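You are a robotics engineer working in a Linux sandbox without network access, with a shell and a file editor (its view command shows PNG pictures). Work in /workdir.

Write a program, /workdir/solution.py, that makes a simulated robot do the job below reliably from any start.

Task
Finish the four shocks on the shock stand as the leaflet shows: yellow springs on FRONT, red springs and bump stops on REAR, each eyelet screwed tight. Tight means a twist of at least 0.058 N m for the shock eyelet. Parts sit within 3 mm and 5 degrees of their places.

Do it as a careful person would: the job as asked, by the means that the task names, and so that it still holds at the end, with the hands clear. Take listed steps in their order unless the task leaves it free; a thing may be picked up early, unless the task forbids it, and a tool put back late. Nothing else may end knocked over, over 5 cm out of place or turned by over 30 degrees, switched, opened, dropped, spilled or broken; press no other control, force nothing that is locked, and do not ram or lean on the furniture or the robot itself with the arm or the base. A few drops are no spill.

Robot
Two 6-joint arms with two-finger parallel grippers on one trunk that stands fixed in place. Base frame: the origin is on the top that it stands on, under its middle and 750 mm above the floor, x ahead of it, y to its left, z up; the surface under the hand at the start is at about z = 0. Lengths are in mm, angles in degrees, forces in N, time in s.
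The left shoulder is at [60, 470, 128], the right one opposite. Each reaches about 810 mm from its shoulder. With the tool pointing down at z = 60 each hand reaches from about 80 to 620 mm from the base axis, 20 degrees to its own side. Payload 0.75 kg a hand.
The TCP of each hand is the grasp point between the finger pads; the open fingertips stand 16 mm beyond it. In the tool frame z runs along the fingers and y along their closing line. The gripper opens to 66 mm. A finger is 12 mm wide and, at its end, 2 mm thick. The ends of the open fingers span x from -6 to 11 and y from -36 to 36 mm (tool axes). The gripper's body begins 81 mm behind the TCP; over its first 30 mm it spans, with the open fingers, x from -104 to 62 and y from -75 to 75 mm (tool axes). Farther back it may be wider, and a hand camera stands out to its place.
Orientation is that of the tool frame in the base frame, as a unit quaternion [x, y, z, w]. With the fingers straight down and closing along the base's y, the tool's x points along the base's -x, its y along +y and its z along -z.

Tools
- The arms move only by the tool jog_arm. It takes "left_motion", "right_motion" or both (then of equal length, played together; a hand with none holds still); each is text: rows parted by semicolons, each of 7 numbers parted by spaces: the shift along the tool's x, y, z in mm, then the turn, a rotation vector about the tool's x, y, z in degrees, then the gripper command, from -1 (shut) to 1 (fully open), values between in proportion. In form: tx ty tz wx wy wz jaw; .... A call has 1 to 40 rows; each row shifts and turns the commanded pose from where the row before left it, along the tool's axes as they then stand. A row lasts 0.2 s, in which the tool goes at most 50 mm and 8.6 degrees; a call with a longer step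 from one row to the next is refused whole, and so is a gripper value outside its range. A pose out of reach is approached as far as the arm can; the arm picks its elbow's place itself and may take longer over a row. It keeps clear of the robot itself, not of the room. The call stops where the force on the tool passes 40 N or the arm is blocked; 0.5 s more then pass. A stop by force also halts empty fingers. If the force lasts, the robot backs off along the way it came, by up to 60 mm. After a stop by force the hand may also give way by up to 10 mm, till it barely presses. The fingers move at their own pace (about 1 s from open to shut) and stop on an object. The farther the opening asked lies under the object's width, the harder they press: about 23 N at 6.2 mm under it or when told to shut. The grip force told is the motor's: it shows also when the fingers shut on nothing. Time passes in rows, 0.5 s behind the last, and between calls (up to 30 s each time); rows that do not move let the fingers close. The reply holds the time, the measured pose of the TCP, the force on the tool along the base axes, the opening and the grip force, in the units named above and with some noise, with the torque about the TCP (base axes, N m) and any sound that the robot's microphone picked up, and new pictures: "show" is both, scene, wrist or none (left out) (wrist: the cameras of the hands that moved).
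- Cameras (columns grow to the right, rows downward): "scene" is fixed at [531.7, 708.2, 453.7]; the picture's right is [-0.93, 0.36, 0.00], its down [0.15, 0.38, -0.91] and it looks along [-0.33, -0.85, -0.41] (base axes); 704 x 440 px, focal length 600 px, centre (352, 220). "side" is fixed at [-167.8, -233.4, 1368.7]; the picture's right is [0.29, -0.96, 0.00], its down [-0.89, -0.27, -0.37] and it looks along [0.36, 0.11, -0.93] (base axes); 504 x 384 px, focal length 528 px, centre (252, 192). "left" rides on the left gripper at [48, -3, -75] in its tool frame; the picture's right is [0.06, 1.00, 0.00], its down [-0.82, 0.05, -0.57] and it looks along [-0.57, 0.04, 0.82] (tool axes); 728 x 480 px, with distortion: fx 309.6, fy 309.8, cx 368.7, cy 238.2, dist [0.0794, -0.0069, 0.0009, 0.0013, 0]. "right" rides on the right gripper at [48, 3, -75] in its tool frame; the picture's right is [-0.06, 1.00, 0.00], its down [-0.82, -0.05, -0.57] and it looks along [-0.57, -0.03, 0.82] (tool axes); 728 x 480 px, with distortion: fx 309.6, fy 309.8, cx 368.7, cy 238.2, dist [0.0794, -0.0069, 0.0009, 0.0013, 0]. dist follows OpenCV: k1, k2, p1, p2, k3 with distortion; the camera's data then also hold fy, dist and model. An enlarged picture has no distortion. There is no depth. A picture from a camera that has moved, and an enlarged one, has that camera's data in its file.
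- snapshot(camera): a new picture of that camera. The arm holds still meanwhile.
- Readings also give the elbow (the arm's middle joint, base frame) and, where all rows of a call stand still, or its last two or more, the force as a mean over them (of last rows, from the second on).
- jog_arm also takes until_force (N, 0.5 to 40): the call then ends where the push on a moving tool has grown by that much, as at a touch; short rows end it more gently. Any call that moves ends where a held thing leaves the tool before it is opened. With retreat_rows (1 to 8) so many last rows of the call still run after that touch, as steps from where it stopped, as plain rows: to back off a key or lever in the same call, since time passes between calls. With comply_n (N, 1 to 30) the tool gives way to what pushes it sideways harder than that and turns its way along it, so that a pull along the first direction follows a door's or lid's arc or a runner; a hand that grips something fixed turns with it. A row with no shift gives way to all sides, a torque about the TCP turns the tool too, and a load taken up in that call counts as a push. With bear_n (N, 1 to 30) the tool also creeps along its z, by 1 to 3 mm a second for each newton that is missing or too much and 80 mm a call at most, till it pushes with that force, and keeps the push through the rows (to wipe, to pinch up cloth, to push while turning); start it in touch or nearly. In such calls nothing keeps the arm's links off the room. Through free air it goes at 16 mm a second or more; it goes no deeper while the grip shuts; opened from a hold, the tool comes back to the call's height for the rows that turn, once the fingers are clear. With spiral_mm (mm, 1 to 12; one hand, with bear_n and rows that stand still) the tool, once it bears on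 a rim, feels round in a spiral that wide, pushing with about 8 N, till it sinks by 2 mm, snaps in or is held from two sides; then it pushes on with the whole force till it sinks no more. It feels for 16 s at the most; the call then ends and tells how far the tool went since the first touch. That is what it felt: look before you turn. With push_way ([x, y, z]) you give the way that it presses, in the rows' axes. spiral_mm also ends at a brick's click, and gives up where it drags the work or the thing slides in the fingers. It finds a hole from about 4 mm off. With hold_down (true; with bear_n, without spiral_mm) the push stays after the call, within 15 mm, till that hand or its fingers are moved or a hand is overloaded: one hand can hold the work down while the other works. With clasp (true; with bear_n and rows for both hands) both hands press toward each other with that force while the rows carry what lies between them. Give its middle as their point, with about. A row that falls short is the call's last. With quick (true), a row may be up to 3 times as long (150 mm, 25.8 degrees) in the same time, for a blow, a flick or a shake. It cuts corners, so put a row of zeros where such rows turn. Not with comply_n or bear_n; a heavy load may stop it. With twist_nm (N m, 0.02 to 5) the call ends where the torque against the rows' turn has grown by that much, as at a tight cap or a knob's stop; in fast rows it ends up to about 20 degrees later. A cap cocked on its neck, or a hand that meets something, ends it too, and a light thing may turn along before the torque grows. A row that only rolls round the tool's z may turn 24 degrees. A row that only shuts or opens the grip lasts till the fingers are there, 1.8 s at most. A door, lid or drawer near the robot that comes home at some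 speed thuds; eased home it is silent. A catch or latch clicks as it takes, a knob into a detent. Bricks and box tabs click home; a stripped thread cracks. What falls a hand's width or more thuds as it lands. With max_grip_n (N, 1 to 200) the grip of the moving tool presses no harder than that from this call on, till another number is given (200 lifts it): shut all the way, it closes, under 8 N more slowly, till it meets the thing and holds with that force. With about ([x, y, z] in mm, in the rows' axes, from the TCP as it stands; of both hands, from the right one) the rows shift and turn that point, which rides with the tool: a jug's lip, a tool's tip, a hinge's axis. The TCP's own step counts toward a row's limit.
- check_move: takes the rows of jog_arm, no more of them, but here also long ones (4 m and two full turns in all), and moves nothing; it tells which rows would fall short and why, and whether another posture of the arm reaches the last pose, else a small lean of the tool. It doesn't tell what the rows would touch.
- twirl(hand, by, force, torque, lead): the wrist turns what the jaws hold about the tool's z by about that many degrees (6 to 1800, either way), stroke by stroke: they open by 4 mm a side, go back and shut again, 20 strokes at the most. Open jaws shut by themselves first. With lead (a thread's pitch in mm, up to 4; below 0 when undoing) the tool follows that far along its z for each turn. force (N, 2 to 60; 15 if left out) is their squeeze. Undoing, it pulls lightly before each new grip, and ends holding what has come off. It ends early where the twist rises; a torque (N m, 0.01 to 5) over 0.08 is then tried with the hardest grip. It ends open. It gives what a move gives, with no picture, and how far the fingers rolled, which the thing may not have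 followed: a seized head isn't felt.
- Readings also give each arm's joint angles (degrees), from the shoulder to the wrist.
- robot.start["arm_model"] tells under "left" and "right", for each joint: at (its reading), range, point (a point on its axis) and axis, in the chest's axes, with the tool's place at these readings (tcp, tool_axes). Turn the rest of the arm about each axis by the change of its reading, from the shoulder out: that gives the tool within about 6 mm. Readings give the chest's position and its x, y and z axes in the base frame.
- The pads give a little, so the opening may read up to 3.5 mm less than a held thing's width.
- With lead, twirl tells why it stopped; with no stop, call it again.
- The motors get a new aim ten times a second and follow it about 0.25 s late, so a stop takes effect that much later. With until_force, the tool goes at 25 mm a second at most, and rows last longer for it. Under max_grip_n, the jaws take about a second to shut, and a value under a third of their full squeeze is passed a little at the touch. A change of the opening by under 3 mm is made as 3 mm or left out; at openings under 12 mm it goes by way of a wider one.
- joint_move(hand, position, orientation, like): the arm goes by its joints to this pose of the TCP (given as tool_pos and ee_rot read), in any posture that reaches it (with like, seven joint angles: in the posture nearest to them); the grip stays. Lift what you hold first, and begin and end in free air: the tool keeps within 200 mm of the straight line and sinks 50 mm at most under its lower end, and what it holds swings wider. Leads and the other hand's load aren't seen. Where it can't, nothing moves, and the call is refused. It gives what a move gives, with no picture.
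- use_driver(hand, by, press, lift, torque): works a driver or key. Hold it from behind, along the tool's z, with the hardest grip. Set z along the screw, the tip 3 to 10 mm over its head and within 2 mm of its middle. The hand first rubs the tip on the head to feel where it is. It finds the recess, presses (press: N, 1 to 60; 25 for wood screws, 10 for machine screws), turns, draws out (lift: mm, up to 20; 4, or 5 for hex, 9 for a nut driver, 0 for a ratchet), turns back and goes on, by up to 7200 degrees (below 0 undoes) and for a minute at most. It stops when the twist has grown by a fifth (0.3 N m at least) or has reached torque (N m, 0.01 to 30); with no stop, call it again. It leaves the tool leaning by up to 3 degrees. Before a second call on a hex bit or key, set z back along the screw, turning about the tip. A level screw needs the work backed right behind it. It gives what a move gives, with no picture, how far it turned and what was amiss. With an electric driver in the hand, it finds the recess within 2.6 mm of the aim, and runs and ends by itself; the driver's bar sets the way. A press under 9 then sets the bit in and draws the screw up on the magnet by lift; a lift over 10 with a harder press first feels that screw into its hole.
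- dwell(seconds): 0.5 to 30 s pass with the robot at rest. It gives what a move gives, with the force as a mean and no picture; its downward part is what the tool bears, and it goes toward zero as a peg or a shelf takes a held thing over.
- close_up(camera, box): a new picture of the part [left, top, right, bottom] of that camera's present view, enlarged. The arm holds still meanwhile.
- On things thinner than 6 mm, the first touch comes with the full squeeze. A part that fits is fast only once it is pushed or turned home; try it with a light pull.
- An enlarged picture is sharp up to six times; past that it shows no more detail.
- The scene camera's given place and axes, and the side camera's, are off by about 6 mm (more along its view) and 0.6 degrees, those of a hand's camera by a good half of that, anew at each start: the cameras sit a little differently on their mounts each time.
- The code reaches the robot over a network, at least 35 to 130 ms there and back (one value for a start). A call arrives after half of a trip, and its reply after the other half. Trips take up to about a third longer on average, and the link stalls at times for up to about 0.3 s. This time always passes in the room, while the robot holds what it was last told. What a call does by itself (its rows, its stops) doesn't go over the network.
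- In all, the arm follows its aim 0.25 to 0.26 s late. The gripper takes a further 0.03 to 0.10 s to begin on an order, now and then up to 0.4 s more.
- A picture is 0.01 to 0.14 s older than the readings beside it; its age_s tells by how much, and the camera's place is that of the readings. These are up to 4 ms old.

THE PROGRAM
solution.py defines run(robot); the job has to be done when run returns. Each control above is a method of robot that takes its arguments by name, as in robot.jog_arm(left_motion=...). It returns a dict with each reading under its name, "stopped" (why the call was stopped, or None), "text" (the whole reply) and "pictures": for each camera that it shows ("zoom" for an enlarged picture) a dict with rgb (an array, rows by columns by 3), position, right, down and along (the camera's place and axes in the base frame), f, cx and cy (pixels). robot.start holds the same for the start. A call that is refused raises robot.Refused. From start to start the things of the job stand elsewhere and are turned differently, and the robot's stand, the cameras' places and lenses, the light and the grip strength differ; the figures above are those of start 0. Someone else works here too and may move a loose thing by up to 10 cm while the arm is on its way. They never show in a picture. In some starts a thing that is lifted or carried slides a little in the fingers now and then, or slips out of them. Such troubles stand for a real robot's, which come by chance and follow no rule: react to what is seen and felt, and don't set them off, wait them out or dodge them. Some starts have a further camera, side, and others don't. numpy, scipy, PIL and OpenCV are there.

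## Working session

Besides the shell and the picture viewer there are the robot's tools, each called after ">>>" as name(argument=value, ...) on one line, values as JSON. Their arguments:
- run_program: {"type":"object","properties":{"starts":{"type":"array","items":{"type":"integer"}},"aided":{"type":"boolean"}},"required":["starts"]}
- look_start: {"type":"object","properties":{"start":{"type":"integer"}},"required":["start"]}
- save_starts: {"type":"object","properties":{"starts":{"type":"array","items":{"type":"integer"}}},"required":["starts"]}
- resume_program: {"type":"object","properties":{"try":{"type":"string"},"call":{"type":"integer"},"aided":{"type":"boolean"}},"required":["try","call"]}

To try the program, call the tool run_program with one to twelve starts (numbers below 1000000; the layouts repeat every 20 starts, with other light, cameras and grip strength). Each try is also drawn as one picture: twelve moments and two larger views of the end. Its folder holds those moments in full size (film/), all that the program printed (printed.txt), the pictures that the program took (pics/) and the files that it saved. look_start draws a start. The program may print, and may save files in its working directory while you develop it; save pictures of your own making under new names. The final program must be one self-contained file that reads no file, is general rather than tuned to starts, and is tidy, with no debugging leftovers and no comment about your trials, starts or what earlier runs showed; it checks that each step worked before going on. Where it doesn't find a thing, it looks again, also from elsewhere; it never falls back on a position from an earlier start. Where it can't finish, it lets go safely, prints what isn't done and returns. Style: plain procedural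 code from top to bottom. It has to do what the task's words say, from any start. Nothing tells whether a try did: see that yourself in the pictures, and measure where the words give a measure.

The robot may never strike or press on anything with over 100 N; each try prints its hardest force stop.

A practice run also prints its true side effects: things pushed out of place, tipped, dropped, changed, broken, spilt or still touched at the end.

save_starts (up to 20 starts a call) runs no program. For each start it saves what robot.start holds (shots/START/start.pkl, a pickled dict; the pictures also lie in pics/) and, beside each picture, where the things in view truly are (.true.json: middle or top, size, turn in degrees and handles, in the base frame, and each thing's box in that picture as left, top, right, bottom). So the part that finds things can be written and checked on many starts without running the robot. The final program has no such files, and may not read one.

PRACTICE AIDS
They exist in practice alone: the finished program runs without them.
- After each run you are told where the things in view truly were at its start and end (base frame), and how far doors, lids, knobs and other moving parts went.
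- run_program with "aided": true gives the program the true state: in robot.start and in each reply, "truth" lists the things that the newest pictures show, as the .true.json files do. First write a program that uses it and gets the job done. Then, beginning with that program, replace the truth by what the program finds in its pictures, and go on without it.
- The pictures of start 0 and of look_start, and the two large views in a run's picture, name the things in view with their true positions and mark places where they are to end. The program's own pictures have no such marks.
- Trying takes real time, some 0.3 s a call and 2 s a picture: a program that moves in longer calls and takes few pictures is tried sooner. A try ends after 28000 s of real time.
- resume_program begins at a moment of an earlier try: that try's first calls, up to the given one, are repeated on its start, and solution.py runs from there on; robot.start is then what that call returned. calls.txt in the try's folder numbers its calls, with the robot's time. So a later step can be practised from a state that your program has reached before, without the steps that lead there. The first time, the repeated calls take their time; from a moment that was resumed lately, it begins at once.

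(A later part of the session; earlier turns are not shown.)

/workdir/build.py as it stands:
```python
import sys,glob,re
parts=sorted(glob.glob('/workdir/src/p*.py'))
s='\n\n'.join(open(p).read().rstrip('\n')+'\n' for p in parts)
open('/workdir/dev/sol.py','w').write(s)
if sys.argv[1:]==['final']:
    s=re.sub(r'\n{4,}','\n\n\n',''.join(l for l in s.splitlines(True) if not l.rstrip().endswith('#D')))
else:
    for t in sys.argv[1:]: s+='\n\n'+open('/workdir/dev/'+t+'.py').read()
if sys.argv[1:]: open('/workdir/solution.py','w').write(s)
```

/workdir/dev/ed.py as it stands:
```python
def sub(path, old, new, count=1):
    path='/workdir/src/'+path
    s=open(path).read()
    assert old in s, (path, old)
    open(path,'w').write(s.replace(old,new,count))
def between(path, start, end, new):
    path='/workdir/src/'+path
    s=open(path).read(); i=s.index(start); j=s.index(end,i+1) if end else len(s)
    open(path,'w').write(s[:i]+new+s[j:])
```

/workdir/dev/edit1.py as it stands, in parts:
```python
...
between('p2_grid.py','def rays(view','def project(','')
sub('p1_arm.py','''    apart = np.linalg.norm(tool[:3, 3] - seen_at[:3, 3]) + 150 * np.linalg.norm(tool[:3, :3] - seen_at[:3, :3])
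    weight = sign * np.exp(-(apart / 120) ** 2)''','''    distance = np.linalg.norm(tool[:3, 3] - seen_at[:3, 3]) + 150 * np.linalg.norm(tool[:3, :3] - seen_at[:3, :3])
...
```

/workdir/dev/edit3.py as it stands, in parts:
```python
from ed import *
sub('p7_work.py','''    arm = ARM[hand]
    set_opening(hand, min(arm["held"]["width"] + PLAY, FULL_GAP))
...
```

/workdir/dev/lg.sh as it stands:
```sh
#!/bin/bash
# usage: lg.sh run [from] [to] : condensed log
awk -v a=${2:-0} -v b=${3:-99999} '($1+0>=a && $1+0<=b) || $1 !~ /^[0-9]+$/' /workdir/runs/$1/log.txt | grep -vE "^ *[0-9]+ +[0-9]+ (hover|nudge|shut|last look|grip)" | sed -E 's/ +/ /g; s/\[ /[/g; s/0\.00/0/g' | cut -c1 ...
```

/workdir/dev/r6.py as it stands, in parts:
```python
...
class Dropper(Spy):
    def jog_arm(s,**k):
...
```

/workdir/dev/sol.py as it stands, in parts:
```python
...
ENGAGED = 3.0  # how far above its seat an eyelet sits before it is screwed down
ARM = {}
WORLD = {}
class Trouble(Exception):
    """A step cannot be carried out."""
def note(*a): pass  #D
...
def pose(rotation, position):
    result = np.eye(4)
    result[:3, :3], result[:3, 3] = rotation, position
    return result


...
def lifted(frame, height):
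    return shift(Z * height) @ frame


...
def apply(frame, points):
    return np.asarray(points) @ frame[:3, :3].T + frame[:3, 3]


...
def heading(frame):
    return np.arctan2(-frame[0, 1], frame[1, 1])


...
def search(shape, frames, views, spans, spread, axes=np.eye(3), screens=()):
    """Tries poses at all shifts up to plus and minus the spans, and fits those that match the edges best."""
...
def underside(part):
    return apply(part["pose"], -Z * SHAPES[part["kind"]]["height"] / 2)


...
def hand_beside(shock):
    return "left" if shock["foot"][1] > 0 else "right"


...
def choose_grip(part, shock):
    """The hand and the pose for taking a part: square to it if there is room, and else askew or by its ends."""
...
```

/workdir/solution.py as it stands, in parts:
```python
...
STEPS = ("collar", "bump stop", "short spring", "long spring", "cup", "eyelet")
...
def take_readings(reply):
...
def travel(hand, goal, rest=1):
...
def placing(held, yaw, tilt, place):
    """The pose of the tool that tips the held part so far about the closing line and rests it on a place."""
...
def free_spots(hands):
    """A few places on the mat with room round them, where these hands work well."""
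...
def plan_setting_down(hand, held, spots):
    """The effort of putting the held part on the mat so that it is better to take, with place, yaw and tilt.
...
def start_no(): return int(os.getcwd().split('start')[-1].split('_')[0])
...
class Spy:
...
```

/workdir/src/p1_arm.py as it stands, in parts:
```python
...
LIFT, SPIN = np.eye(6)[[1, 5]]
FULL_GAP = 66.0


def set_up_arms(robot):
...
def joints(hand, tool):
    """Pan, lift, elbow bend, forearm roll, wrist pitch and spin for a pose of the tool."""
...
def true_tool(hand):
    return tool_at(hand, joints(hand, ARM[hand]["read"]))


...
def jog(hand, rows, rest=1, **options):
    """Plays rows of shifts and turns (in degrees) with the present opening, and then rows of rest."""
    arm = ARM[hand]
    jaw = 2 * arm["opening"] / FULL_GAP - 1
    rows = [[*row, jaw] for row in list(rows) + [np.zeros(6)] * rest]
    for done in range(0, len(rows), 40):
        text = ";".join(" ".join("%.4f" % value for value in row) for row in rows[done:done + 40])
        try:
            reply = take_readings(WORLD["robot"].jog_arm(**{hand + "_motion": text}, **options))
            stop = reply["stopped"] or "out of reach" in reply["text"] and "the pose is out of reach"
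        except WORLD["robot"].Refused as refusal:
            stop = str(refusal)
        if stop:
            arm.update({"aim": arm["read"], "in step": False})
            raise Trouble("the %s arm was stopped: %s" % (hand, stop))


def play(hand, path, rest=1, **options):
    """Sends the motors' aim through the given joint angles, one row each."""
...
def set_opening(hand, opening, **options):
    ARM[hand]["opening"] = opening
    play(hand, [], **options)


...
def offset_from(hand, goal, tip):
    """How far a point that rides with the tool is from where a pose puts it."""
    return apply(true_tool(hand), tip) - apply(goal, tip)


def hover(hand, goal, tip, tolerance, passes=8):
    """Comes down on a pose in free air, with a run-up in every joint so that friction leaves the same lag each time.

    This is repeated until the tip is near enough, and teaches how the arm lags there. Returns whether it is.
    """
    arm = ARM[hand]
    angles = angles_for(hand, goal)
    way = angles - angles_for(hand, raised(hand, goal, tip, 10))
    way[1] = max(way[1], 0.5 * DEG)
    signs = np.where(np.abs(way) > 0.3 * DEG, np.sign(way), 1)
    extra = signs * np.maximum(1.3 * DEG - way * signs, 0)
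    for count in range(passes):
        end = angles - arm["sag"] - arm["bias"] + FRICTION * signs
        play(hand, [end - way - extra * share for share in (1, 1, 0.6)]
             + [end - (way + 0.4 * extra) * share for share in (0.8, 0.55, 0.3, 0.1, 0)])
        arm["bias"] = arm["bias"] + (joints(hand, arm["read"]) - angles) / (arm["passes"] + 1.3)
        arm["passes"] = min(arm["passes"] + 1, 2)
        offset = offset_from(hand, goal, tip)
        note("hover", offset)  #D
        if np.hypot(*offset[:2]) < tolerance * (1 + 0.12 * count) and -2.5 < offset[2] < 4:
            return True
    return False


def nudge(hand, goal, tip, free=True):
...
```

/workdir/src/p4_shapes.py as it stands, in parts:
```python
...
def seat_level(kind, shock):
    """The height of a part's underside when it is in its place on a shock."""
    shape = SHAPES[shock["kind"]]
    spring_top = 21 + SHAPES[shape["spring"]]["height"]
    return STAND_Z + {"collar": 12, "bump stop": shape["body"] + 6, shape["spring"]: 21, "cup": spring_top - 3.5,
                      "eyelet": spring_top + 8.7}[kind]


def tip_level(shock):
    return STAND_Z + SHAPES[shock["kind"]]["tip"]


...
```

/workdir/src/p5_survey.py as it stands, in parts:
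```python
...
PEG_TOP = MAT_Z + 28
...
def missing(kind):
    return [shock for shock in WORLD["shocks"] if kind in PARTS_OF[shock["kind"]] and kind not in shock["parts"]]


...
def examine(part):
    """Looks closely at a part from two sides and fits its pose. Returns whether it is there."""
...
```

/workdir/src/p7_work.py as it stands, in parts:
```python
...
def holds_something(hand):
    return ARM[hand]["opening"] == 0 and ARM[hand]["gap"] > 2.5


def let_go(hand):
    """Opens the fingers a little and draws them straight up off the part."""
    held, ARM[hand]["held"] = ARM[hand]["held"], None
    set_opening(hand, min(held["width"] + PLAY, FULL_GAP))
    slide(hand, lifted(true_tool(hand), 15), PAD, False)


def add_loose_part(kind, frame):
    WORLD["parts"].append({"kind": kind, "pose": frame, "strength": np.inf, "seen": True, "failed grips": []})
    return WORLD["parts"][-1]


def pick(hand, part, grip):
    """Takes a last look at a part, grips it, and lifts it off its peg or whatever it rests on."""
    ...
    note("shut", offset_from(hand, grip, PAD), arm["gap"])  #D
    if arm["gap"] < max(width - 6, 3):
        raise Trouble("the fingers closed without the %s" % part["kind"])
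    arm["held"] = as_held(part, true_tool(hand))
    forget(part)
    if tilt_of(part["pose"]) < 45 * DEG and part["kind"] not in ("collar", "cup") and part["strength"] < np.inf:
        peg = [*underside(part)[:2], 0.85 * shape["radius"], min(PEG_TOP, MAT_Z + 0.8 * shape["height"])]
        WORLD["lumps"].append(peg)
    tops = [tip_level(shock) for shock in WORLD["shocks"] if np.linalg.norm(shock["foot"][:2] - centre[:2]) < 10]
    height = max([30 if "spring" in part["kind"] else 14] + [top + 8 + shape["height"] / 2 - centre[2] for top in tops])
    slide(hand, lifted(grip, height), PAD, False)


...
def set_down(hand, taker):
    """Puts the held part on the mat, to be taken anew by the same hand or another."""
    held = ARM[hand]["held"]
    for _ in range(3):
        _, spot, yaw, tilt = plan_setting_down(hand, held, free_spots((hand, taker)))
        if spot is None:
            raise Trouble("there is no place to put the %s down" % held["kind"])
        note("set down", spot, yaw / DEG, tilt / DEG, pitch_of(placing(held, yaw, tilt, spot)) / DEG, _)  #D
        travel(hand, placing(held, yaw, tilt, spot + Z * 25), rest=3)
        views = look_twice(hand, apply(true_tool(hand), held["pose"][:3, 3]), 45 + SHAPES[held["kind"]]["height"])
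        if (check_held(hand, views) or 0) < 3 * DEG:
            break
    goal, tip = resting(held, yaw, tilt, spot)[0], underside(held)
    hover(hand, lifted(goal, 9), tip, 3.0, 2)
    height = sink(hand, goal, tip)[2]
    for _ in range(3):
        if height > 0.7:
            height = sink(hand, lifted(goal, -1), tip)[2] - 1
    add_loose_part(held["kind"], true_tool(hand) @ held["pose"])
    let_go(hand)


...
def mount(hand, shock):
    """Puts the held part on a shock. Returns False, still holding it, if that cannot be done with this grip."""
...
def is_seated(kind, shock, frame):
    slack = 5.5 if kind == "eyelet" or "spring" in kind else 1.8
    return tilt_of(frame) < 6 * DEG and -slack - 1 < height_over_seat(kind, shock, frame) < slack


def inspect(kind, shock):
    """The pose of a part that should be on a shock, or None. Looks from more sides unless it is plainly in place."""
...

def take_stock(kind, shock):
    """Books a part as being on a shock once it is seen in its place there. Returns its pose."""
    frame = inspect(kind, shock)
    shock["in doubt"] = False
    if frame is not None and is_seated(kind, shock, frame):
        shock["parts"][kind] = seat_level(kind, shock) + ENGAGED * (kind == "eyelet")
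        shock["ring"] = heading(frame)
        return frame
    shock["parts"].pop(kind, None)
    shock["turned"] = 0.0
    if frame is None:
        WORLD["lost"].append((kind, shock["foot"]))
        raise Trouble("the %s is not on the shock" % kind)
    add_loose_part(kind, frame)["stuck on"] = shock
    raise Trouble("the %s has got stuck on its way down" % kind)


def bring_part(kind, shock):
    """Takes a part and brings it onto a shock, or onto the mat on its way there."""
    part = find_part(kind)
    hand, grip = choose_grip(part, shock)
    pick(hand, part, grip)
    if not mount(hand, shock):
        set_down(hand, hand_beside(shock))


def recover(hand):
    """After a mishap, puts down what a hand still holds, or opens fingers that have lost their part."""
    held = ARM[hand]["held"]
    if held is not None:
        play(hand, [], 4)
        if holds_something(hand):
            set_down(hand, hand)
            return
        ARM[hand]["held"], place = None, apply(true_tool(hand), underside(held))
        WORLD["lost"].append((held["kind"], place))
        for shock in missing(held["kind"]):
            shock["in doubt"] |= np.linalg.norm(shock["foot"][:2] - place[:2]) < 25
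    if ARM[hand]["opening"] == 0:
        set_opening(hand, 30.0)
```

View /workdir/v/a.png

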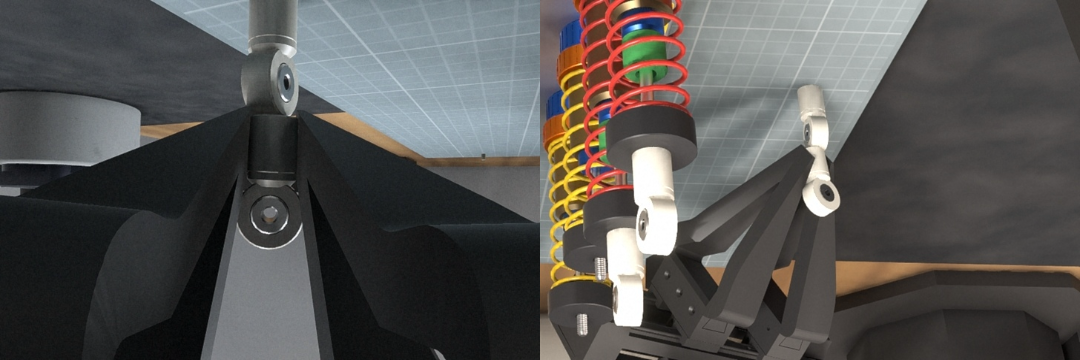

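```bash
cd /workdir && W=190 dev/lg.sh 042_start421 690 886 | grep -vE 'screw|twists|settle|sink|stand ' | head -60; cat src/p5_survey.py | sed -n 150,320p
```

```text
 698 1175 mount eyelet -28.00 315.61 3.00 1.19 33.58
 703 1187 held [0.17 0 -0.11] [-0.02 -0.25 -0.11] (16.63 0.36) (17.66 0.38)
 714 1209 held [0.12 -0.05 0.05] [0 0.01 -0.03] (12.96 0.33) (12.85 0.32)
 714 1209 depth 1.68
 718 1222 held [-0.04 0.01 0.03] [-0.01 -0.49 -0.03] (14.54 0.34) (14.52 0.34)
 718 1222 depth 4.69
 723 1230 on shock eyelet [-0.04 -0.02 2.93] [-0.09 -0.33 135.53] 11.43 0.29
 726 1233 on shock eyelet [-0.03 -0.01 3.06] [-0.01 -0.28 135.29] 12.39 0.30
 735 1245 set down [240 135.00 16.00] 270 0 -20.03 1.21
 736 1248 !! jog_arm heard: thud | stopped in row 16 (left hand): the held thing left the tool; the commanded pose is now the measured one
 736 1248 TROUBLE the left arm was stopped: stopped in row 16 (left hand): the held thing left the tool; the commanded pose is now the measured one
 746 1257 examine eyelet [350.06 305.74 30.20] [349.97 306.02 30.18] 0.25 1.64 0.43
 754 1268 mount eyelet -28.00 315.78 3.00 1.13 34.00
 758 1275 held [-0.12 -0.04 0.05] [-0.02 -0.30 -0.12] (16.09 0.34) (16.49 0.34)
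 764 1286 held [-0.03 -0.01 0.01] [-0.04 -0.26 -0.10] (13.66 0.32) (13.30 0.32)
 764 1286 depth 4.54
 769 1292 on shock eyelet [-0.14 -0.17 3.25] [-0.24 -0.68 135.75] 11.31 0.29
 773 1298 on shock eyelet [-0.01 -0.04 2.92] [-0.28 -0.43 136.74] 54.79 0.42
 773 1298 ring left 136.74 7.00 [-57.78 -41.08 31.28 -2.01 92.69 -15.88]
 833 1405 tight 1491.14 6.90 [0.05 0.05 0.05 0.07 0.06 0.06 0.08 0.03 0.09 0.07 0.11] 0.15 -0.03
 838 1410 on shock eyelet [0.16 -0.06 0.43] [-0.04 0.11 89.03] 26.56 0.40
 838 1410 == checkpoint eyelet28
 844 1418 examine eyelet [291.61 311.36 30.20] [290.67 311.53 21.12] 98.04 2.07 0.54
 854 1438 set down [240 135.00 16.00] 240 4.00 -56.10 2.46
 858 1447 held [-0.11 -0.09 0.44] [-0.14 5.56 -0.16] (30.21 0.36) (49.94 0.44)
 858 1448 set down [240 180 16.00] 30 97.00 31.34 5.11
 863 1462 held [0.06 -0.18 0.05] [-0.05 0.22 0.11] (4.15 0.23) (-3.01 0.18)
 876 1488 examine eyelet [240.34 178.36 22.61] [239.34 180.74 21.02] 97.60 2.05 0.53
 885 1515 set down [240 135.00 16.00] 240 4.00 -55.36 2.77
    place_stand(labels_pose(views))
    hand = min(HANDS, key=lambda hand: (ARM[hand]["held"] is not None, hand != WORLD["working"]))
    for shock in WORLD["shocks"][1:3]:
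        close.append(look_at(hand, shock["foot"] + Z * 50, 190, 35 * DEG, close, WORLD["shocks"]))
    if not fit_stand(close, 15):
        raise Trouble("the shock stand is not to be seen")
    WORLD["stand found"] = True


def find_leaflet(image):
    """Where the white foot of the leaflet begins behind the board, and its right and left ends."""
    white = (image[..., 0] - image[..., 2] < 0.3) & (image.mean(2) > -0.2) & (CELLS[..., 0] > WORLD["board"][1][0] + 8)
    places = CELLS[largest_blob(white, (3, 30))]
    if len(places) > 300:
        foot = np.percentile(places[:, 0], 1)
        WORLD["leaflet"] = (foot, *np.percentile(places[places[:, 0] < foot + 60, 1], [0.5, 99.5]))


def ground_level(places):
    return np.where(beyond_box(places, WORLD["stand"]) < -6, STAND_Z,
                    np.where(beyond_box(places, WORLD["board"]) < 0, MAT_Z, 0))


def guess_part(kind):
    """Adds the likeliest place left on the maps to the list of loose parts."""
    shape = SHAPES[kind]
    strength, place = strongest_spot(WORLD["maps"][kind], shape["radius"] + shape["height"] / 4 + 7)
    for values in WORLD["maps"].values():
        values[distance_map(place) < shape["radius"] + 14] *= 0.3
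    WORLD["parts"].append({"kind": kind, "pose": shift([*place, ground_level(place) + shape["height"] / 2]),
                           "strength": strength, "seen": False, "failed grips": []})


def missing(kind):
    return [shock for shock in WORLD["shocks"] if kind in PARTS_OF[shock["kind"]] and kind not in shock["parts"]]


def take_overview():
    """Pictures of the whole board from both hands, from somewhat other places each time."""
    if WORLD["surveys"] >= MOST_SURVEYS:
        raise Trouble("further looking round is of no use")
    views, turn = [], (0, 18, -18)[WORLD["surveys"] % 3]
    WORLD["surveys"] += 1
    for hand in HANDS[::-1] if WORLD["working"] == "right" else HANDS:
        for x, y, yaw, pitch, distance in OVERVIEW:
            tool = leaned(hand, sight_pose(hand, np.array([x + turn, y * SIDE[hand], MAT_Z]),
                                           (yaw + turn) * SIDE[hand] * DEG, pitch * DEG, distance))
            if turn == 0 or reach_margin(hand, tool) > 0:
                travel(hand, tool, rest=3)
                views.append(look(hand))
    return [view if len(view["mat"]) else locate(view) for view in views]


def survey():
    """Finds the board and the stand, the likely places of the loose parts, and what else stands on the mat."""
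    views = take_overview()
    dump("views%d.pkl" % WORLD["surveys"], (state(), views))  #D
    if not WORLD["stand found"]:
        WORLD["board"] = find_board(views)
        find_stand(views)
    low, high = (mosaic(views, ground_level(CELLS) + height) for height in (6, 24))
    find_leaflet(low)
    off_board, off_stand = beyond_box(CELLS, WORLD["board"]), beyond_box(CELLS, WORLD["stand"])
    WORLD.update(parts=[], lumps=[], maps=likeness(low, high))
    for kind, values in WORLD["maps"].items():
        lost, searched = ([place for sought, place in WORLD[key] if sought == kind] for key in ("lost", "searched"))
        astray = np.min([off_board - 45] + [distance_map(place) - 120 for place in lost], 0)
        values *= (1 + (np.maximum(astray, 0) / 25) ** 2) ** -0.7 * np.where(off_stand > 6, 1, 0.15)
        for place in [shock["foot"] for shock in WORLD["shocks"]] + searched:
            values[distance_map(place) < 18] *= 0.3
    for kind in WORLD["maps"]:
        for _ in missing(kind):
            guess_part(kind)
    if WORLD["pegs"] is None:
        WORLD["pegs"] = [part["pose"][:2, 3] for part in WORLD["parts"] if part["kind"] not in ("collar", "cup")]
    beige = np.clip(low[..., 0] - low[..., 2], 0, 0.2) * (low.mean(2) > -0.25)
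    beige = smooth(cv2.erode(beige, np.ones((5, 5))), 3) * (off_board < -12) * (off_stand > 15)
    for part in WORLD["parts"]:
        beige[distance_map(part["pose"][:3, 3]) < SHAPES[part["kind"]]["radius"] + 4] = 0
    while beige.max() > 0.085:
        WORLD["lumps"].append([*strongest_spot(beige, 12)[1], 10.0, PEG_TOP])


def colour_share(kind, frame, views):
    """The share of a fitted part that has its colour in the pictures."""
    points = apply(frame, SHAPES[kind]["curves"][:, :3] * (1 if "spring" in kind else 0.92))
    return np.mean([has_colour(kind, sample(view["rgb"], project(view, points))) for view in views])


def sureness(kind, frame, views, share):
    """Above one if a fit is surely a part. A spring's thin wire has weak edges, so its colour counts the most."""
    if "spring" in kind:
        return colour_share(kind, frame, views) / 0.72 * (share > 0.6 * LEAST_SHARE[kind])
    return share / LEAST_SHARE[kind] * (colour_share(kind, frame, views) > 0.5)


def small_pegs(part, views):
    """Upright cylinders round the empty pegs next to a part, which close views show as beige spots on the mat."""
    centre, pegs = part["pose"][:3, 3], []
    near = distance_map(centre) < 36
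    points = np.c_[CELLS[near], np.full(near.sum(), MAT_Z + 4)]
    beige = np.where((beyond_box(points, WORLD["board"]) < -6) & (beyond_box(points, WORLD["stand"]) > 3), 1.0, 0.0)
    for view in views:
        pixels = project(view, points)
        outline = cv2.convexHull(np.float32(project(view, centre + 1.12 * (part_points(part) - centre))))
        hidden = behind_fingers(view, points) | [cv2.pointPolygonTest(outline, tuple(at), False) > 0 for at in pixels]
        warmth = np.log(sample(view["rgb"], pixels) + 12.0) @ [1, 0, -1]
        beige = np.minimum(beige, (warmth - np.percentile(warmth, 25)) * ~hidden)
    values = np.zeros(near.shape)
    values[near] = beige
    while values.max() > 0.15:
        pegs.append([*strongest_spot(values, 3)[1], 1.8, MAT_Z + 7])
    return pegs


def examine(part):
    """Looks closely at a part from two sides and fits its pose. Returns whether it is there."""
    kind, place, views = part["kind"], part["pose"][:3, 3], []
    hand = WORLD["working"] if WORLD["working"] and abs(place[1]) < 60 else "left" if place[1] > 0 else "right"
    try:
        for slant in (12 * DEG, 35 * DEG):
            views.append(look_at(hand, place, 70 + 0.7 * SHAPES[kind]["height"], slant, views, [part]))
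    except Trouble as trouble:
        print("Mishap: %s." % trouble)
        note("TROUBLE", trouble)  #D
        return False
    levels = np.unique(ground_level(place[:2] + [[0, 0], [20, 0], [-20, 0], [0, 20], [0, -20]]))
    for reach in (8, 20):
        frame, _, share = find_pose(kind, views, place, levels, reach)
        sure = sureness(kind, frame, views, share)
        if sure > 1.3:
            break
    note("examine", kind, place, frame[:3, 3], tilt_of(frame) / DEG, sure, share)  #D
    keep("examine", dict(part), views, frame)  #D
    mounted = [shock["foot"] for shock in WORLD["shocks"] if kind in shock["parts"]]
    if sure < 1 or any(np.linalg.norm(foot[:2] - frame[:2, 3]) < 12 for foot in mounted):
        return False
    if kind not in ("cup", "eyelet") and frame[2, 2] < 0:
        frame = frame @ HALF_TURN
    if abs(frame[2, 2]) > np.cos(4 * DEG):
        frame[:3, :3] = align(frame[:3, 2], Z * np.sign(frame[2, 2])) @ frame[:3, :3]
    part.update(pose=frame, seen=True)
    part["pegs"] = small_pegs(part, views)
    room = SHAPES[kind]["radius"] + 5
    WORLD["lumps"] = [lump for lump in WORLD["lumps"] if np.linalg.norm(lump[:2] - frame[:2, 3]) > room]
    return True


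def forget(part):
    WORLD["parts"] = [other for other in WORLD["parts"] if other is not part]


def find_part(kind):
    """The next loose part of a kind, freshly examined. Where it is not there, looks elsewhere and again."""
    guesses_left = 0
    for misses in range(24):
        parts = [part for part in WORLD["parts"] if part["kind"] == kind]
        if parts:
            part = min(parts, key=lambda part: part["pose"][1, 3] - 1000 * (part["strength"] == np.inf))
            if part.pop("stuck on", None) or examine(part):
                return part
            forget(part)
            WORLD["lost" if part["seen"] else "searched"].append((kind, part["pose"][:3, 3]))
            guesses_left += misses < 3 and part["strength"] < 0.6 and not part["seen"]
        if guesses_left:
            guesses_left -= 1
            guess_part(kind)
        else:
            survey()
            guesses_left = 5
    raise Trouble("a %s is not to be found" % kind)
```

```bash
cd /workdir && grep -n -m3 -B12 -A22 -E 'held thing left' runs/042_start434/log.txt | cut -c1-220 | sed -E 's/ +/ /g' | head -70; sed -n 1,25p src/p5_survey.py; python3 - <<'E'
import glob,re,numpy as np
z=[]
for f in glob.glob('/workdir/runs/04[02]_*/log.txt')+glob.glob('/workdir/runs/03[6-9]_*/log.txt'):
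    for l in open(f):
        m=re.search(r'hover \[(.*)\]',l)
        if m:
            v=[float(x) for x in m.group(1).split()]; z.append((v[2],f[14:30],l[:5]))
z.sort(reverse=True); print(len(z),z[:25])
E
```

```text
52- 129 240 nudge [ 0.29 0.22 1.79] [ 0.00 0.00 0.00 -0.11 -0.05 0.00] [-0.00 0.01 -0.04 0.11 0.08 -0.00] [-0.10 2.40 -0.70] 38.90
53- 130 241 shut [ 0.18 0.35 1.90] 26.00
54- 131 242 nudge [-0.12 0.29 -3.70] [ 0.00 -0.88 -0.89 -0.07 1.64 0.00] [ 0.02 0.54 -0.21 -0.04 0.14 0.05] [ 0.50 -1.30 -2.30] 26.00
55- 131 242 mount collar 28.00 285.00 2.00 1.37 45.11
56- 136 252 held [ 0.16 -0.11 -0.11] [ 0.23 -0.14 0.01] (157.20 0.51) (165.14 0.53)
57- 136 252 stand [-0.15 -0.19 -0.05] [-0.01 0.02 0.01] 339.66 0.38
58- 137 254 hover [ 0.35 -0.20 -2.53]
59- 138 256 hover [ 0.15 -0.60 1.07]
60- 139 258 nudge [-0.03 -0.10 1.00] [ 0.00 0.00 2.31 0.03 -2.14 0.00] [-0.02 -0.02 -0.16 0.05 0.15 -0.04] [ 2.70 -4.30 2.20] 26.00
61- 140 259 nudge [-0.20 -0.20 1.49] [ 0.00 0.00 2.50 -0.01 -2.58 0.00] [ 0.01 -0.05 -0.19 -0.06 0.18 0.15] [ 1.10 -2.80 0.90] 26.00
62- 141 260 nudge [ 0.62 -0.59 0.28] [ 0.00 0.38 1.96 0.04 -2.17 0.00] [ 0.01 0.17 -0.34 0.04 0.15 -0.01] [ 0.70 -1.10 2.60] 26.00
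63- 142 262 nudge [ 0.40 -0.50 2.57] [ 0.00 0.00 2.37 -0.07 -2.49 0.00] [-0.05 -0.01 -0.48 0.14 0.38 -0.08] [ 1.30 -1.70 2.10] 26.00
64: 143 265 !! jog_arm stopped in row 7 (left hand): the held thing left the tool; the commanded pose is now the measured one
65: 143 265 TROUBLE the left arm was stopped: stopped in row 7 (left hand): the held thing left the tool; the commanded pose is now the measured one
66- 144 267 set down [ 330.00 210.00 16.00] 330.00 0.00 0.32 1.20
67: 145 272 !! jog_arm stopped in row 6 (left hand): the held thing left the tool; the commanded pose is now the measured one
68- 145 272 TROUBLE the left arm was stopped: stopped in row 6 (left hand): the held thing left the tool; the commanded pose is now the measured one
69- 151 278 on shock collar [-0.02 0.03 1.20] [-0.05 -0.03 -0.00] -40.57 0.03
70- 154 282 on shock collar [-0.01 0.03 1.27] [-0.04 -0.04 0.00] -83.97 0.03
71- 157 288 on shock collar [-0.04 0.04 1.32] [ 0.03 0.03 -0.00] -127.41 0.03
72- 157 292 on shock collar [ 0.36 -0.24 37.32] [ 15.21 3.20 3.65] -92.86 0.09
73- 157 292 TROUBLE the collar is not on the shock
74- 164 304 examine collar [ 252.35 82.36 20.50] [ 252.00 80.00 20.33] 0.45 1.72 0.57
75- 164 307 grip left 2.87 -90.00 0.00 False
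76- 167 314 last look [ 0.00 0.00 0.03] 144.76 0.60
77- 168 315 hover [ 0.86 0.69 -0.63]
78- 169 316 nudge [ 0.43 -1.01 1.15] [ 0.00 0.99 0.59 -0.32 -1.53 0.00] [-0.04 0.00 -0.25 0.07 0.12 -0.25] [ 0.80 -0.80 2.40] 38.90
79- 170 317 shut [ 0.21 -0.93 0.45] 25.80
80- 171 319 nudge [-0.37 1.16 -3.22] [ 0.00 -1.23 -0.87 0.11 2.26 0.00] [ 0.02 0.29 0.21 -0.01 -0.16 -0.03] [-0.80 0.70 -2.10] 25.80
81- 171 319 mount collar 28.00 285.00 2.00 1.44 45.55
82- 175 325 held [-0.24 -0.13 -0.28] [-0.09 -0.29 0.00] (155.22 0.51) (160.06 0.52)
83- 175 325 stand [-5.09 -0.36 0.00] [ 0.00 -0.01 -0.54] -230.62 0.06
84- 217 422 stand [-2.02 0.81 -0.00] [ 0.03 -0.03 2.02] -158.69 0.14
85- 217 423 mount collar 28.00 285.00 4.00 1.45 56.98
86- 224 434 held [-0.13 0.05 4.04] [-0.01 -0.12 0.05] (-13.34 0.17) (161.52 0.52)
87- 224 435 stand [ 1.67 -2.64 0.00] [ 0.00 -0.02 2.60] 77.27 0.24
88- 225 437 hover [ 0.89 -0.42 -0.62]
89- 226 438 nudge [-0.05 -0.94 2.64] [ 0.00 0.00 2.98 -0.15 -3.01 0.00] [ 0.05 -0.04 -0.44 -0.26 0.27 0.24] [ 2.00 -2.30 2.00] 25.30
# ---------------------------------------------------------------- finding things

# Where each camera looks to get an overview: x, y to the hand's own side, yaw and pitch in degrees, distance.
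OVERVIEW = ((280, 40, 0, 15, 290), (400, 40, -180, 30, 290), (400, 160, -180, 30, 290), (280, 280, -90, 0, 340),
            (440, 280, -90, 30, 290), (480, 280, 60, 30, 340), (360, 280, 120, 30, 290), (320, 320, 30, 30, 290),
            (280, 240, 0, 0, 340))
SHOCK_PLACES = (-84.0, -28.0, 28.0, 84.0)
LABEL_POINTS = np.array([[-24.0, along, 0.0] for along in (-102, -88, -26, -12, 12, 26, 88, 102)])
LEAST_SHARE = {"collar": 0.33, "bump stop": 0.26, "short spring": 0.2, "long spring": 0.19, "cup": 0.31, "eyelet": 0.26}
PEG_TOP = MAT_Z + 28
MOST_SURVEYS = 24
CELL = 1.5
CELLS = np.stack(np.meshgrid(np.arange(90, 660, CELL), np.arange(-570, 570, CELL), indexing="ij"), -1)


def mosaic(views, heights):
    """The table from above at the given heights, as the logarithm of its colour over that of the mat."""
    points = np.dstack([CELLS, np.broadcast_to(heights, CELLS.shape[:2])]).astype(np.float32)
    mat, layers = np.vstack([view["mat"][::5] for view in views]), []
    for view in views:
        image = np.log(view["rgb"].astype(np.float32) + 12)
        pixels, way = project(view, points), view["camera"][:3, 3] - points
        seen = in_picture(view, pixels) & (unit(way)[..., 2] > 0.55)
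        seen[seen] = ~behind_fingers(view, points[seen])
        reference = project(view, mat)[in_picture(view, project(view, mat)) & ~behind_fingers(view, mat)]
2744 [(18.53, '042_start421/log', ' 891 '), (17.2, '042_start421/log', ' 892 '), (17.02, '042_start421/log', ' 901 '), (15.77, '042_start421/log', ' 902 '), (7.46, '040_start203/log', ' 509 '), (7.39, '042_start93/log.', ' 488 '), (6.41, '036_start50/log.', ' 686 '), (5.95, '042_start421/log', ' 776 '), (5.55, '042_start421/log', ' 962 '), (5.43, '036_start40/log.', ' 749 '), (5.09, '042_start93/log.', ' 521 '), (4.99, '042_start98/log.', ' 619 '), (4.78, '042_start93/log.', ' 270 '), (4.65, '042_start95/log.', ' 707 '), (4.52, '042_start93/log.', ' 272 '), (4.5, '042_start421/log', ' 707 '), (4.48, '040_start71/log.', ' 647 '), (4.47, '042_start92/log.', ' 923 '), (4.4, '042_start426/log', ' 869 '), (4.39, '042_start85/log.', ' 915 '), (4.36, '042_start421/log', ' 781 '), (4.32, '040_start208/log', ' 164 '), (4.23, '042_start98/log.', ' 620 '), (4.22, '042_start421/log', ' 326 '), (4.21, '042_start93/log.', ' 269 ')]
```

```bash
cd /workdir && grep -hE 'held thing left' runs/0[34]*/log.txt | wc -l; for f in runs/03[6-9]_*/log.txt runs/04[02]_*/log.txt; do echo -n "$(echo $f | cut -d/ -f2): $(grep -c '!! .*held thing left' $f)/$(grep -c 'slipped out' $f)/$(grep -c SURVEY $f)  "; done; echo; grep -n "def shock_outline" -B30 -A14 src/p5_survey.py | sed -n 1,70p
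```

```text
14
036_start40: 0/0/2  036_start42: 0/0/2  036_start47: 0/0/1  036_start48: 0/0/1  036_start50: 0/0/1  036_start51: 0/0/1  036_start57: 0/0/1  036_start59: 0/0/1  037_start59: 0/0/0  038_start59: 0/0/0  039_start59: 0/0/0  040_start103: 0/0/2  040_start110: 0/0/2  040_start203: 0/0/7  040_start208: 0/0/6  040_start217: 0/0/5  040_start300: 1/0/7  040_start311: 0/0/5  040_start62: 0/0/2  040_start71: 0/0/1  040_start79: 0/0/2  042_start421: 1/0/3  042_start426: 0/0/1  042_start434: 2/0/1  042_start84: 0/0/1  042_start85: 0/0/1  042_start89: 0/0/1  042_start92: 0/0/2  042_start93: 0/0/2  042_start95: 0/0/1  042_start96: 0/0/1  042_start98: 0/0/1  
```

```bash
cd /workdir && cp -r src v/src_042 && cat dev/ed.py && cat > dev/e70.py <<'E'
from ed import *
sub('p1_arm.py','''    """Plays rows of shifts and turns (in degrees) with the present opening, and then rows of rest."""
    arm = ARM[hand]
    jaw = 2 * arm["opening"] / FULL_GAP - 1
''','''    """Plays rows of shifts and turns (in degrees) with the present opening, and then rows of rest."""
    arm = ARM[hand]
    jaw, gap = 2 * arm["opening"] / FULL_GAP - 1, arm["gap"]
''')
sub('p1_arm.py','''            raise Trouble("the %s arm was stopped: %s" % (hand, stop))
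''','''            raise Trouble("the %s arm was stopped: %s" % (hand, stop))
    if arm["held"] is not None and arm["gap"] < gap - 3.5:
        raise Trouble("the %s has slipped in the fingers" % arm["held"]["kind"])
''')
sub('p1_arm.py','''        arm["bias"] = arm["bias"] + (joints(hand, arm["read"]) - angles) / (arm["passes"] + 1.3)
        arm["passes"] = min(arm["passes"] + 1, 2)
        offset = offset_from(hand, goal, tip)
        note("hover", offset)  #D
''','''        offset = offset_from(hand, goal, tip)
        note("hover", offset)  #D
        if offset[2] > HELD_UP:
            break
        arm["bias"] = arm["bias"] + (joints(hand, arm["read"]) - angles) / (arm["passes"] + 1.3)
        arm["passes"] = min(arm["passes"] + 1, 2)
''')
sub('p1_arm.py','''FULL_GAP = 66.0
''','''FULL_GAP = 66.0
HELD_UP = 9.0  # a tool that stays so far above its aim rests on something
''')
sub('p5_survey.py','''def find_part(kind):
''','''def lose(kind, place):
    """Notes where a part went astray, so that the mat is surveyed anew before the next one is taken."""
    WORLD["lost"].append((kind, place))
    WORLD["maps"] = None


def find_part(kind):
''')
sub('p5_survey.py','''        if parts:
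            part = min(''','''        if parts and WORLD["maps"]:
            part = min(''')
sub('p5_survey.py','if part.pop("stuck on", None) or examine(part):','if examine(part):')
sub('p7_work.py','''    hover(hand, lifted(goal, 9), tip, 3.0, 2)
''','''    hover(hand, lifted(goal, 9), tip, 3.0, 2)
    if offset_from(hand, lifted(goal, 9), tip)[2] > HELD_UP:
        WORLD["lumps"].append([*spot[:2], 15.0, PEG_TOP])
        raise Trouble("something is where the %s was to be put down" % held["kind"])
''')
between('p7_work.py','def take_stock(kind, shock):','ENDOFFILE','') if False else None
s=open('/workdir/src/p7_work.py').read()
s=s[:s.index('def take_stock(kind, shock):')]+'''def take_stock(kind, shock):
    """Books a part as being on a shock once it is seen in its place there. Returns its pose."""
    WORLD["parts"] = [part for part in WORLD["parts"] if distance_from(shock, part["pose"][:3, 3]) > 10]
    frame = inspect(kind, shock)
    shock["in doubt"] = False
    if frame is not None and is_seated(kind, shock, frame):
        shock["parts"][kind] = seat_level(kind, shock) + ENGAGED * (kind == "eyelet")
        shock["ring"] = heading(frame)
        return frame
    shock["parts"].pop(kind, None)
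    shock["turned"] = 0.0
    if frame is None:
        lose(kind, shock["foot"])
        raise Trouble("the %s is not on the shock" % kind)
    shock["stuck"] = add_loose_part(kind, frame)
    raise Trouble("the %s has got stuck on its way down" % kind)


def bring_part(kind, shock):
    """Takes a part, or the one that is stuck on a shock, and brings it onto that, or onto the mat on its way there."""
    shock["in doubt"] = "stuck" in shock
    part = shock.pop("stuck", None) or find_part(kind)
    hand, grip = choose_grip(part, shock)
    pick(hand, part, grip)
    shock["in doubt"] = False
    if not mount(hand, shock):
        set_down(hand, hand_beside(shock))


def recover(hand):
    """After a mishap, puts down what a hand still holds. Fingers that are empty or round a shock just open."""
    held = ARM[hand]["held"]
    if held is not None:
        play(hand, [], 4)
        place = apply(true_tool(hand), underside(held))
        threaded = any(distance_from(shock, place) < 9 and place[2] < tip_level(shock) for shock in WORLD["shocks"])
        if holds_something(hand) and not threaded:
            set_down(hand, hand)
            return
        for shock in missing(held["kind"]):
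            shock["in doubt"] |= distance_from(shock, place) < 25
        if not threaded:
            lose(held["kind"], place)
        let_go(hand)
    elif ARM[hand]["opening"] == 0:
        set_opening(hand, 30.0)
'''
open('/workdir/src/p7_work.py','w').write(s)
sub('p7_work.py','if np.linalg.norm(shock["foot"][:2] - centre[:2]) < 10]','if distance_from(shock, centre) < 10]')
sub('p5_survey.py','''    mounted = [shock["foot"] for shock in WORLD["shocks"] if kind in shock["parts"]]
    if sure < 1 or any(np.linalg.norm(foot[:2] - frame[:2, 3]) < 12 for foot in mounted):
''','''    if sure < 1 or any(kind in shock["parts"] and distance_from(shock, frame[:3, 3]) < 12 for shock in WORLD["shocks"]):
''')
E
cd dev && python3 e70.py; cd .. && grep -n "def tip_level" -B3 -A32 src/p4_shapes.py src/p5_survey.py | cut -c1-150 | head -70; grep -n '"in doubt"' src/*.py | head -3
```

```text
def sub(path, old, new, count=1):
    path='/workdir/src/'+path
    s=open(path).read()
    assert old in s, (path, old)
    open(path,'w').write(s.replace(old,new,count))
def between(path, start, end, new):
    path='/workdir/src/'+path
    s=open(path).read(); i=s.index(start); j=s.index(end,i+1) if end else len(s)
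    open(path,'w').write(s[:i]+new+s[j:])
src/p4_shapes.py-72-                      "eyelet": spring_top + 8.7}[kind]
src/p4_shapes.py-73-
src/p4_shapes.py-74-
src/p4_shapes.py:75:def tip_level(shock):
src/p4_shapes.py-76-    return STAND_Z + SHAPES[shock["kind"]]["tip"]
src/p4_shapes.py-77-
src/p4_shapes.py-78-
src/p4_shapes.py-79-def entry_level(kind, shock):
src/p4_shapes.py-80-    """The height of a part's underside where its close fit on the shock begins."""
src/p4_shapes.py-81-    return STAND_Z + SHAPES[shock["kind"]]["body"] if kind == "collar" or "spring" in kind else tip_level(shock)
src/p4_shapes.py-82-
src/p4_shapes.py-83-
src/p4_shapes.py-84-def shock_outline(shock):
src/p4_shapes.py-85-    """Radius and top of cylinders that enclose a shock as it now is."""
src/p4_shapes.py-86-    return [(12.0, STAND_Z + 12), (9.5, STAND_Z + SHAPES[shock["kind"]]["body"] + 6), (5.0, tip_level(shock))] + [
src/p4_shapes.py-87-        (SHAPES[kind]["radius"], level + SHAPES[kind]["height"]) for kind, level in shock["parts"].items()]
src/p4_shapes.py-88-
src/p4_shapes.py-89-
src/p4_shapes.py-90-def stand_shape():
src/p4_shapes.py-91-    """The four shocks with the round parts that they carry, in the stand's frame. Springs only hide things."""
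src/p4_shapes.py-92-    pieces = []
src/p4_shapes.py-93-    for shock in WORLD["shocks"]:
src/p4_shapes.py-94-        pieces.append(placed(SHAPES[shock["kind"]], shift(Y * shock["along"])))
src/p4_shapes.py-95-        for kind, level in shock["parts"].items():
src/p4_shapes.py-96-            shape, half = SHAPES[kind], SHAPES[kind]["height"] / 2
src/p4_shapes.py-97-            if "spring" in kind:
src/p4_shapes.py-98-                shape = dict(turned([(9.8, -half), (12, -half), (12, half), (9.8, half)]), curves=np.zeros((0, 8)))
src/p4_shapes.py-99-            if kind != "eyelet":
src/p4_shapes.py-100-                pieces.append(placed(shape, shift([0, shock["along"], level + half - STAND_Z])))
src/p4_shapes.py-101-    return joined(*pieces)
src/p4_shapes.py-102-
src/p4_shapes.py-103-
src/p4_shapes.py-104-def stand_screen():
src/p4_shapes.py-105-    """The shocks in their places, as things that can hide a part from a camera."""
src/p4_shapes.py-106-    return [(stand_shape(), WORLD["stand frame"])]
src/p4_shapes.py-107-
src/p5_survey.py:148:                                           "in doubt": False, "turned": 0.0, "tight": False} for along in SHOCK_PLACES]
src/p7_work.py:162:            shock["in doubt"] = True
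src/p7_work.py:212:    shock["in doubt"] = False
```

```bash
cd /workdir && cat > dev/e71.py <<'E'
from ed import *
sub('p4_shapes.py','''def entry_level(kind, shock):''','''def distance_from(shock, place):
    return np.linalg.norm(place[:2] - shock["foot"][:2])


def entry_level(kind, shock):''')
E
cd dev && python3 e71.py; cd .. && python3 - <<'E'
import glob,re,numpy as np
d=[]
for f in glob.glob('/workdir/runs/04[02]_*/log.txt')+glob.glob('/workdir/runs/036_*/log.txt'):
    L=open(f).read().split('\n')
    for i,l in enumerate(L[:-1]):
        if ' shut ' in l and ' nudge ' in L[i+1]:
            a=float(l.split()[-1]); b=float(L[i+1].split()[-1]); d.append((round(a-b,1),a,f[14:27],l[:5]))
d.sort(reverse=True); print(len(d),d[:12])
E
python3 dev/lint.py; grep -n '"maps"' src/*.py | cut -c1-120; cat dev/r6.py
```

```text
594 [(0.7, 11.2, '040_start62/l', ' 232 '), (0.5, 11.5, '036_start48/l', ' 233 '), (0.4, 11.2, '042_start95/l', ' 194 '), (0.4, 10.8, '042_start95/l', ' 228 '), (0.3, 27.9, '040_start203/', ' 937 '), (0.3, 23.2, '036_start57/l', ' 265 '), (0.3, 11.7, '040_start300/', ' 362 '), (0.3, 11.1, '042_start89/l', ' 193 '), (0.3, 11.1, '040_start203/', ' 374 '), (0.3, 9.9, '042_start93/l', ' 733 '), (0.3, 6.2, '036_start47/l', ' 861 '), (0.3, 6.0, '042_start93/l', '1003 ')]
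unused top ['run']
2138 lines
src/p5_survey.py:176:    strength, place = strongest_spot(WORLD["maps"][kind], shape["radius"] + shape["height"] / 4 + 7
src/p5_survey.py:177:    for values in WORLD["maps"].values():
src/p5_survey.py:214:    for kind, values in WORLD["maps"].items():
src/p5_survey.py:220:    for kind in WORLD["maps"]:
src/p5_survey.py:304:    WORLD["maps"] = None
src/p5_survey.py:312:        if parts and WORLD["maps"]:
# start <100 plain; 100-199 plants; 200-299 drops + forced odd grips; 300-399 drops
N=start_no(); _rng=np.random.default_rng(N)
DROPS={k:int(_rng.integers(1,3)) for k in STEPS if 200<=N<400 and _rng.random()<(0.9 if 'spring' in k or k=='eyelet' or N<300 else 0.6)}
ARMED=[None]; IDLE=[0]; ODD=set()
_pick=pick
def pick(hand,part,grip):
    _pick(hand,part,grip); k=part['kind']; IDLE[0]=0
    if k in DROPS:
        DROPS[k]-=1
        if DROPS[k]==0: ARMED[0]=hand
class Dropper(Spy):
    def jog_arm(s,**k):
        h=ARMED[0]
        if h and h+'_motion' in k and k[h+'_motion'].count(';')>5:
            ARMED[0]=None; rows=[r.split() for r in k[h+'_motion'].split(';')]
            n=int(_rng.integers(1,min(len(rows)-3,33) if _rng.random()<0.65 else min(len(rows)-3,7))); jaw='%.3f'%(2*(ARM[h]['gap']+8)/66-1)
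            rows=rows[:n]+[r[:6]+[jaw] for r in rows[n:n+3]]+[['0']*6+[jaw]]*3+[['0']*6+['-1']]
            CALLS[0]+=1; r=dict(s.r.jog_arm(**{h+'_motion':';'.join(' '.join(r) for r in rows)}))
            note('!! DROP',ARM[h]['held']['kind'],n,np.array(r[h+'_tool_pos']),brief(r)[:200])
            r['stopped']='practice drop'; return r
        return Spy.__getattr__(s,'jog_arm')(**k)
def survey():
    IDLE[0]+=1
    if IDLE[0]>4: raise RuntimeError('too many surveys')
    note('SURVEY'); _survey()
_choose=choose_grip; _approaches=approaches
def choose_grip(part,shock):
    global approaches
    if 200<=N<300 and abs(part['pose'][2,2])<0.3 and part['kind'] not in ODD and part['kind'] not in('cup','collar'):
        ODD.add(part['kind'])
        approaches=lambda p,c:[(r,k) for r,k in _approaches(p,True) if (abs(r[2,1])>0.55 if 'spring' in p['kind'] else is_endwise(p,r))]
        cost,hand,tool=best_grip(part,shock,True); approaches=_approaches
        note('ODD grip',part['kind'],hand,cost)
        if hand: return hand,tool
    return _choose(part,shock)
def plant(kind,spot):
    spot=np.array(spot,float); hand='left' if spot[1]>0 else 'right'
    part=max([p for p in WORLD['parts'] if p['kind']==kind],key=lambda p:p['pose'][1,3]*SIDE[hand])
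    if not examine(part): return note('NOPLANT')
    G=[g for g in grips(part,False) if g[1]==hand]; best=(np.inf,)
    G+=[g for g in grips(part,True) if g[1]==hand and abs(g[2][2,1])<0.01] if abs(spot[1])>300 else []
    for c,_,grip in G:
        held=as_held(part,grip); pts,cyl=hand_points(held['width']+PLAY),obstacles([part]); t=np.pi*(part['pose'][2,2]<-0.5)
        best=min([best]+[(c+effort(hand,placing(held,y,t,spot),35,pts,cyl),grip,y,t) for y in YAWS],key=first)
    if best[0]==np.inf: return note('NOPLANT',kind,spot)
    _,grip,yaw,t=best; pick(hand,part,grip); held=ARM[hand]['held']
    goal=placing(held,yaw,t,spot+Z*2); travel(hand,lifted(goal,15),rest=3); slide(hand,goal,PAD); let_go(hand)
    note('PLANTED',kind,spot); WORLD['lost'].append((kind,spot+[70,0,0]))
_begin=begin
def begin():
    _begin()
    if 100<=N<200:
        s=1 if N%2 else -1
        plant('cup',[140,-110*s,0]); plant('cup',[130,100*s,0]); plant('collar',[154,-364*s,0]); plant('collar',[150,160*s,0])
_run=run
def run(robot):
    note('drops',DROPS)
    try: _run(Dropper(robot))
    except Exception: note(traceback.format_exc()); print(traceback.format_exc(-3))
    note('END')
```

```bash
cd /workdir && cat > dev/r8.py <<'E'
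# 500-599: slips while threaded; 600-699: drops at the end of a way / unseen thing on the set-down spot; else plain
N=start_no(); _rng=np.random.default_rng(N)
SLIPS={k:int(_rng.integers(1,3)) for k in STEPS if 500<=N<600}; INSIDE=[0]
_thread=thread; _sink=sink
def thread(hand,shock,yaw,release):
    k=ARM[hand]['held']['kind']
    if k in SLIPS:
        SLIPS[k]-=1; INSIDE[0]=SLIPS[k]==0
    try: return _thread(hand,shock,yaw,release)
    finally: INSIDE[0]=0
def fumble(hand):
    jaw='%.3f'%(2*(ARM[hand]['gap']+8)/66-1); z='0 0 0 0 0 0 '
    r=WORLD['robot'].jog_arm(**{hand+'_motion':';'.join([z+jaw]*3+[z+'-1']*2)})
    note('!! SLIP',ARM[hand]['held']['kind'],r[hand+'_finger_gap']); return r
def sink(hand,*a,**k):
    r=_sink(hand,*a,**k)
    if INSIDE[0] and (r[2]<3.5 or _rng.random()<0.3):
        INSIDE[0]=0; reply=fumble(hand)
        if N%3: take_readings(reply); ARM[hand].update({'aim':ARM[hand]['read'],'in step':False}); raise Trouble('practice slip')
    return r
TODO={'collar':1,'cup':1,'eyelet':1,'bump stop':1} if 600<=N<700 else {}
_mount=mount
def mount(hand,shock):
    held=ARM[hand]['held']; k=held['kind']
    if TODO.get(k):
        TODO[k]=0
        _,spot,yaw,tilt=plan_setting_down(hand,held,free_spots((hand,hand_beside(shock))))
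        travel(hand,placing(held,yaw,tilt,spot+Z*(12 if k=='collar' else 3)),rest=3); note('!! AT',spot)
        if k in('collar','cup'):
            take_readings(fumble(hand)); ARM[hand].update({'aim':ARM[hand]['read'],'in step':False}); raise Trouble('practice drop')
        let_go(hand); TODO['again '+k]=1; raise Trouble('practice: left unmapped')
    if TODO.get('again '+k):
        TODO['again '+k]=0; note('!! AGAIN'); return False
    return _mount(hand,shock)
_run=run
def run(robot):
    try: _run(Spy(robot))
    except Exception: note(traceback.format_exc()); print(traceback.format_exc(-3))
    note('END')
E
python3 build.py hooks r8 && python3 -c "import ast;ast.parse(open('solution.py').read())" && python3 -c "
import os; os.makedirs('/tmp/x_start501',exist_ok=True); os.chdir('/tmp/x_start501')
g={}; exec(open('/workdir/solution.py').read(),g); print(g['SLIPS'], g['run'], g['_run'])"
```

```text
{'collar': 2, 'bump stop': 2, 'short spring': 1, 'long spring': 2, 'cup': 1, 'eyelet': 1} <function run at 0x7f64fb1253a0> <function run at 0x7f64fb124b80>
```

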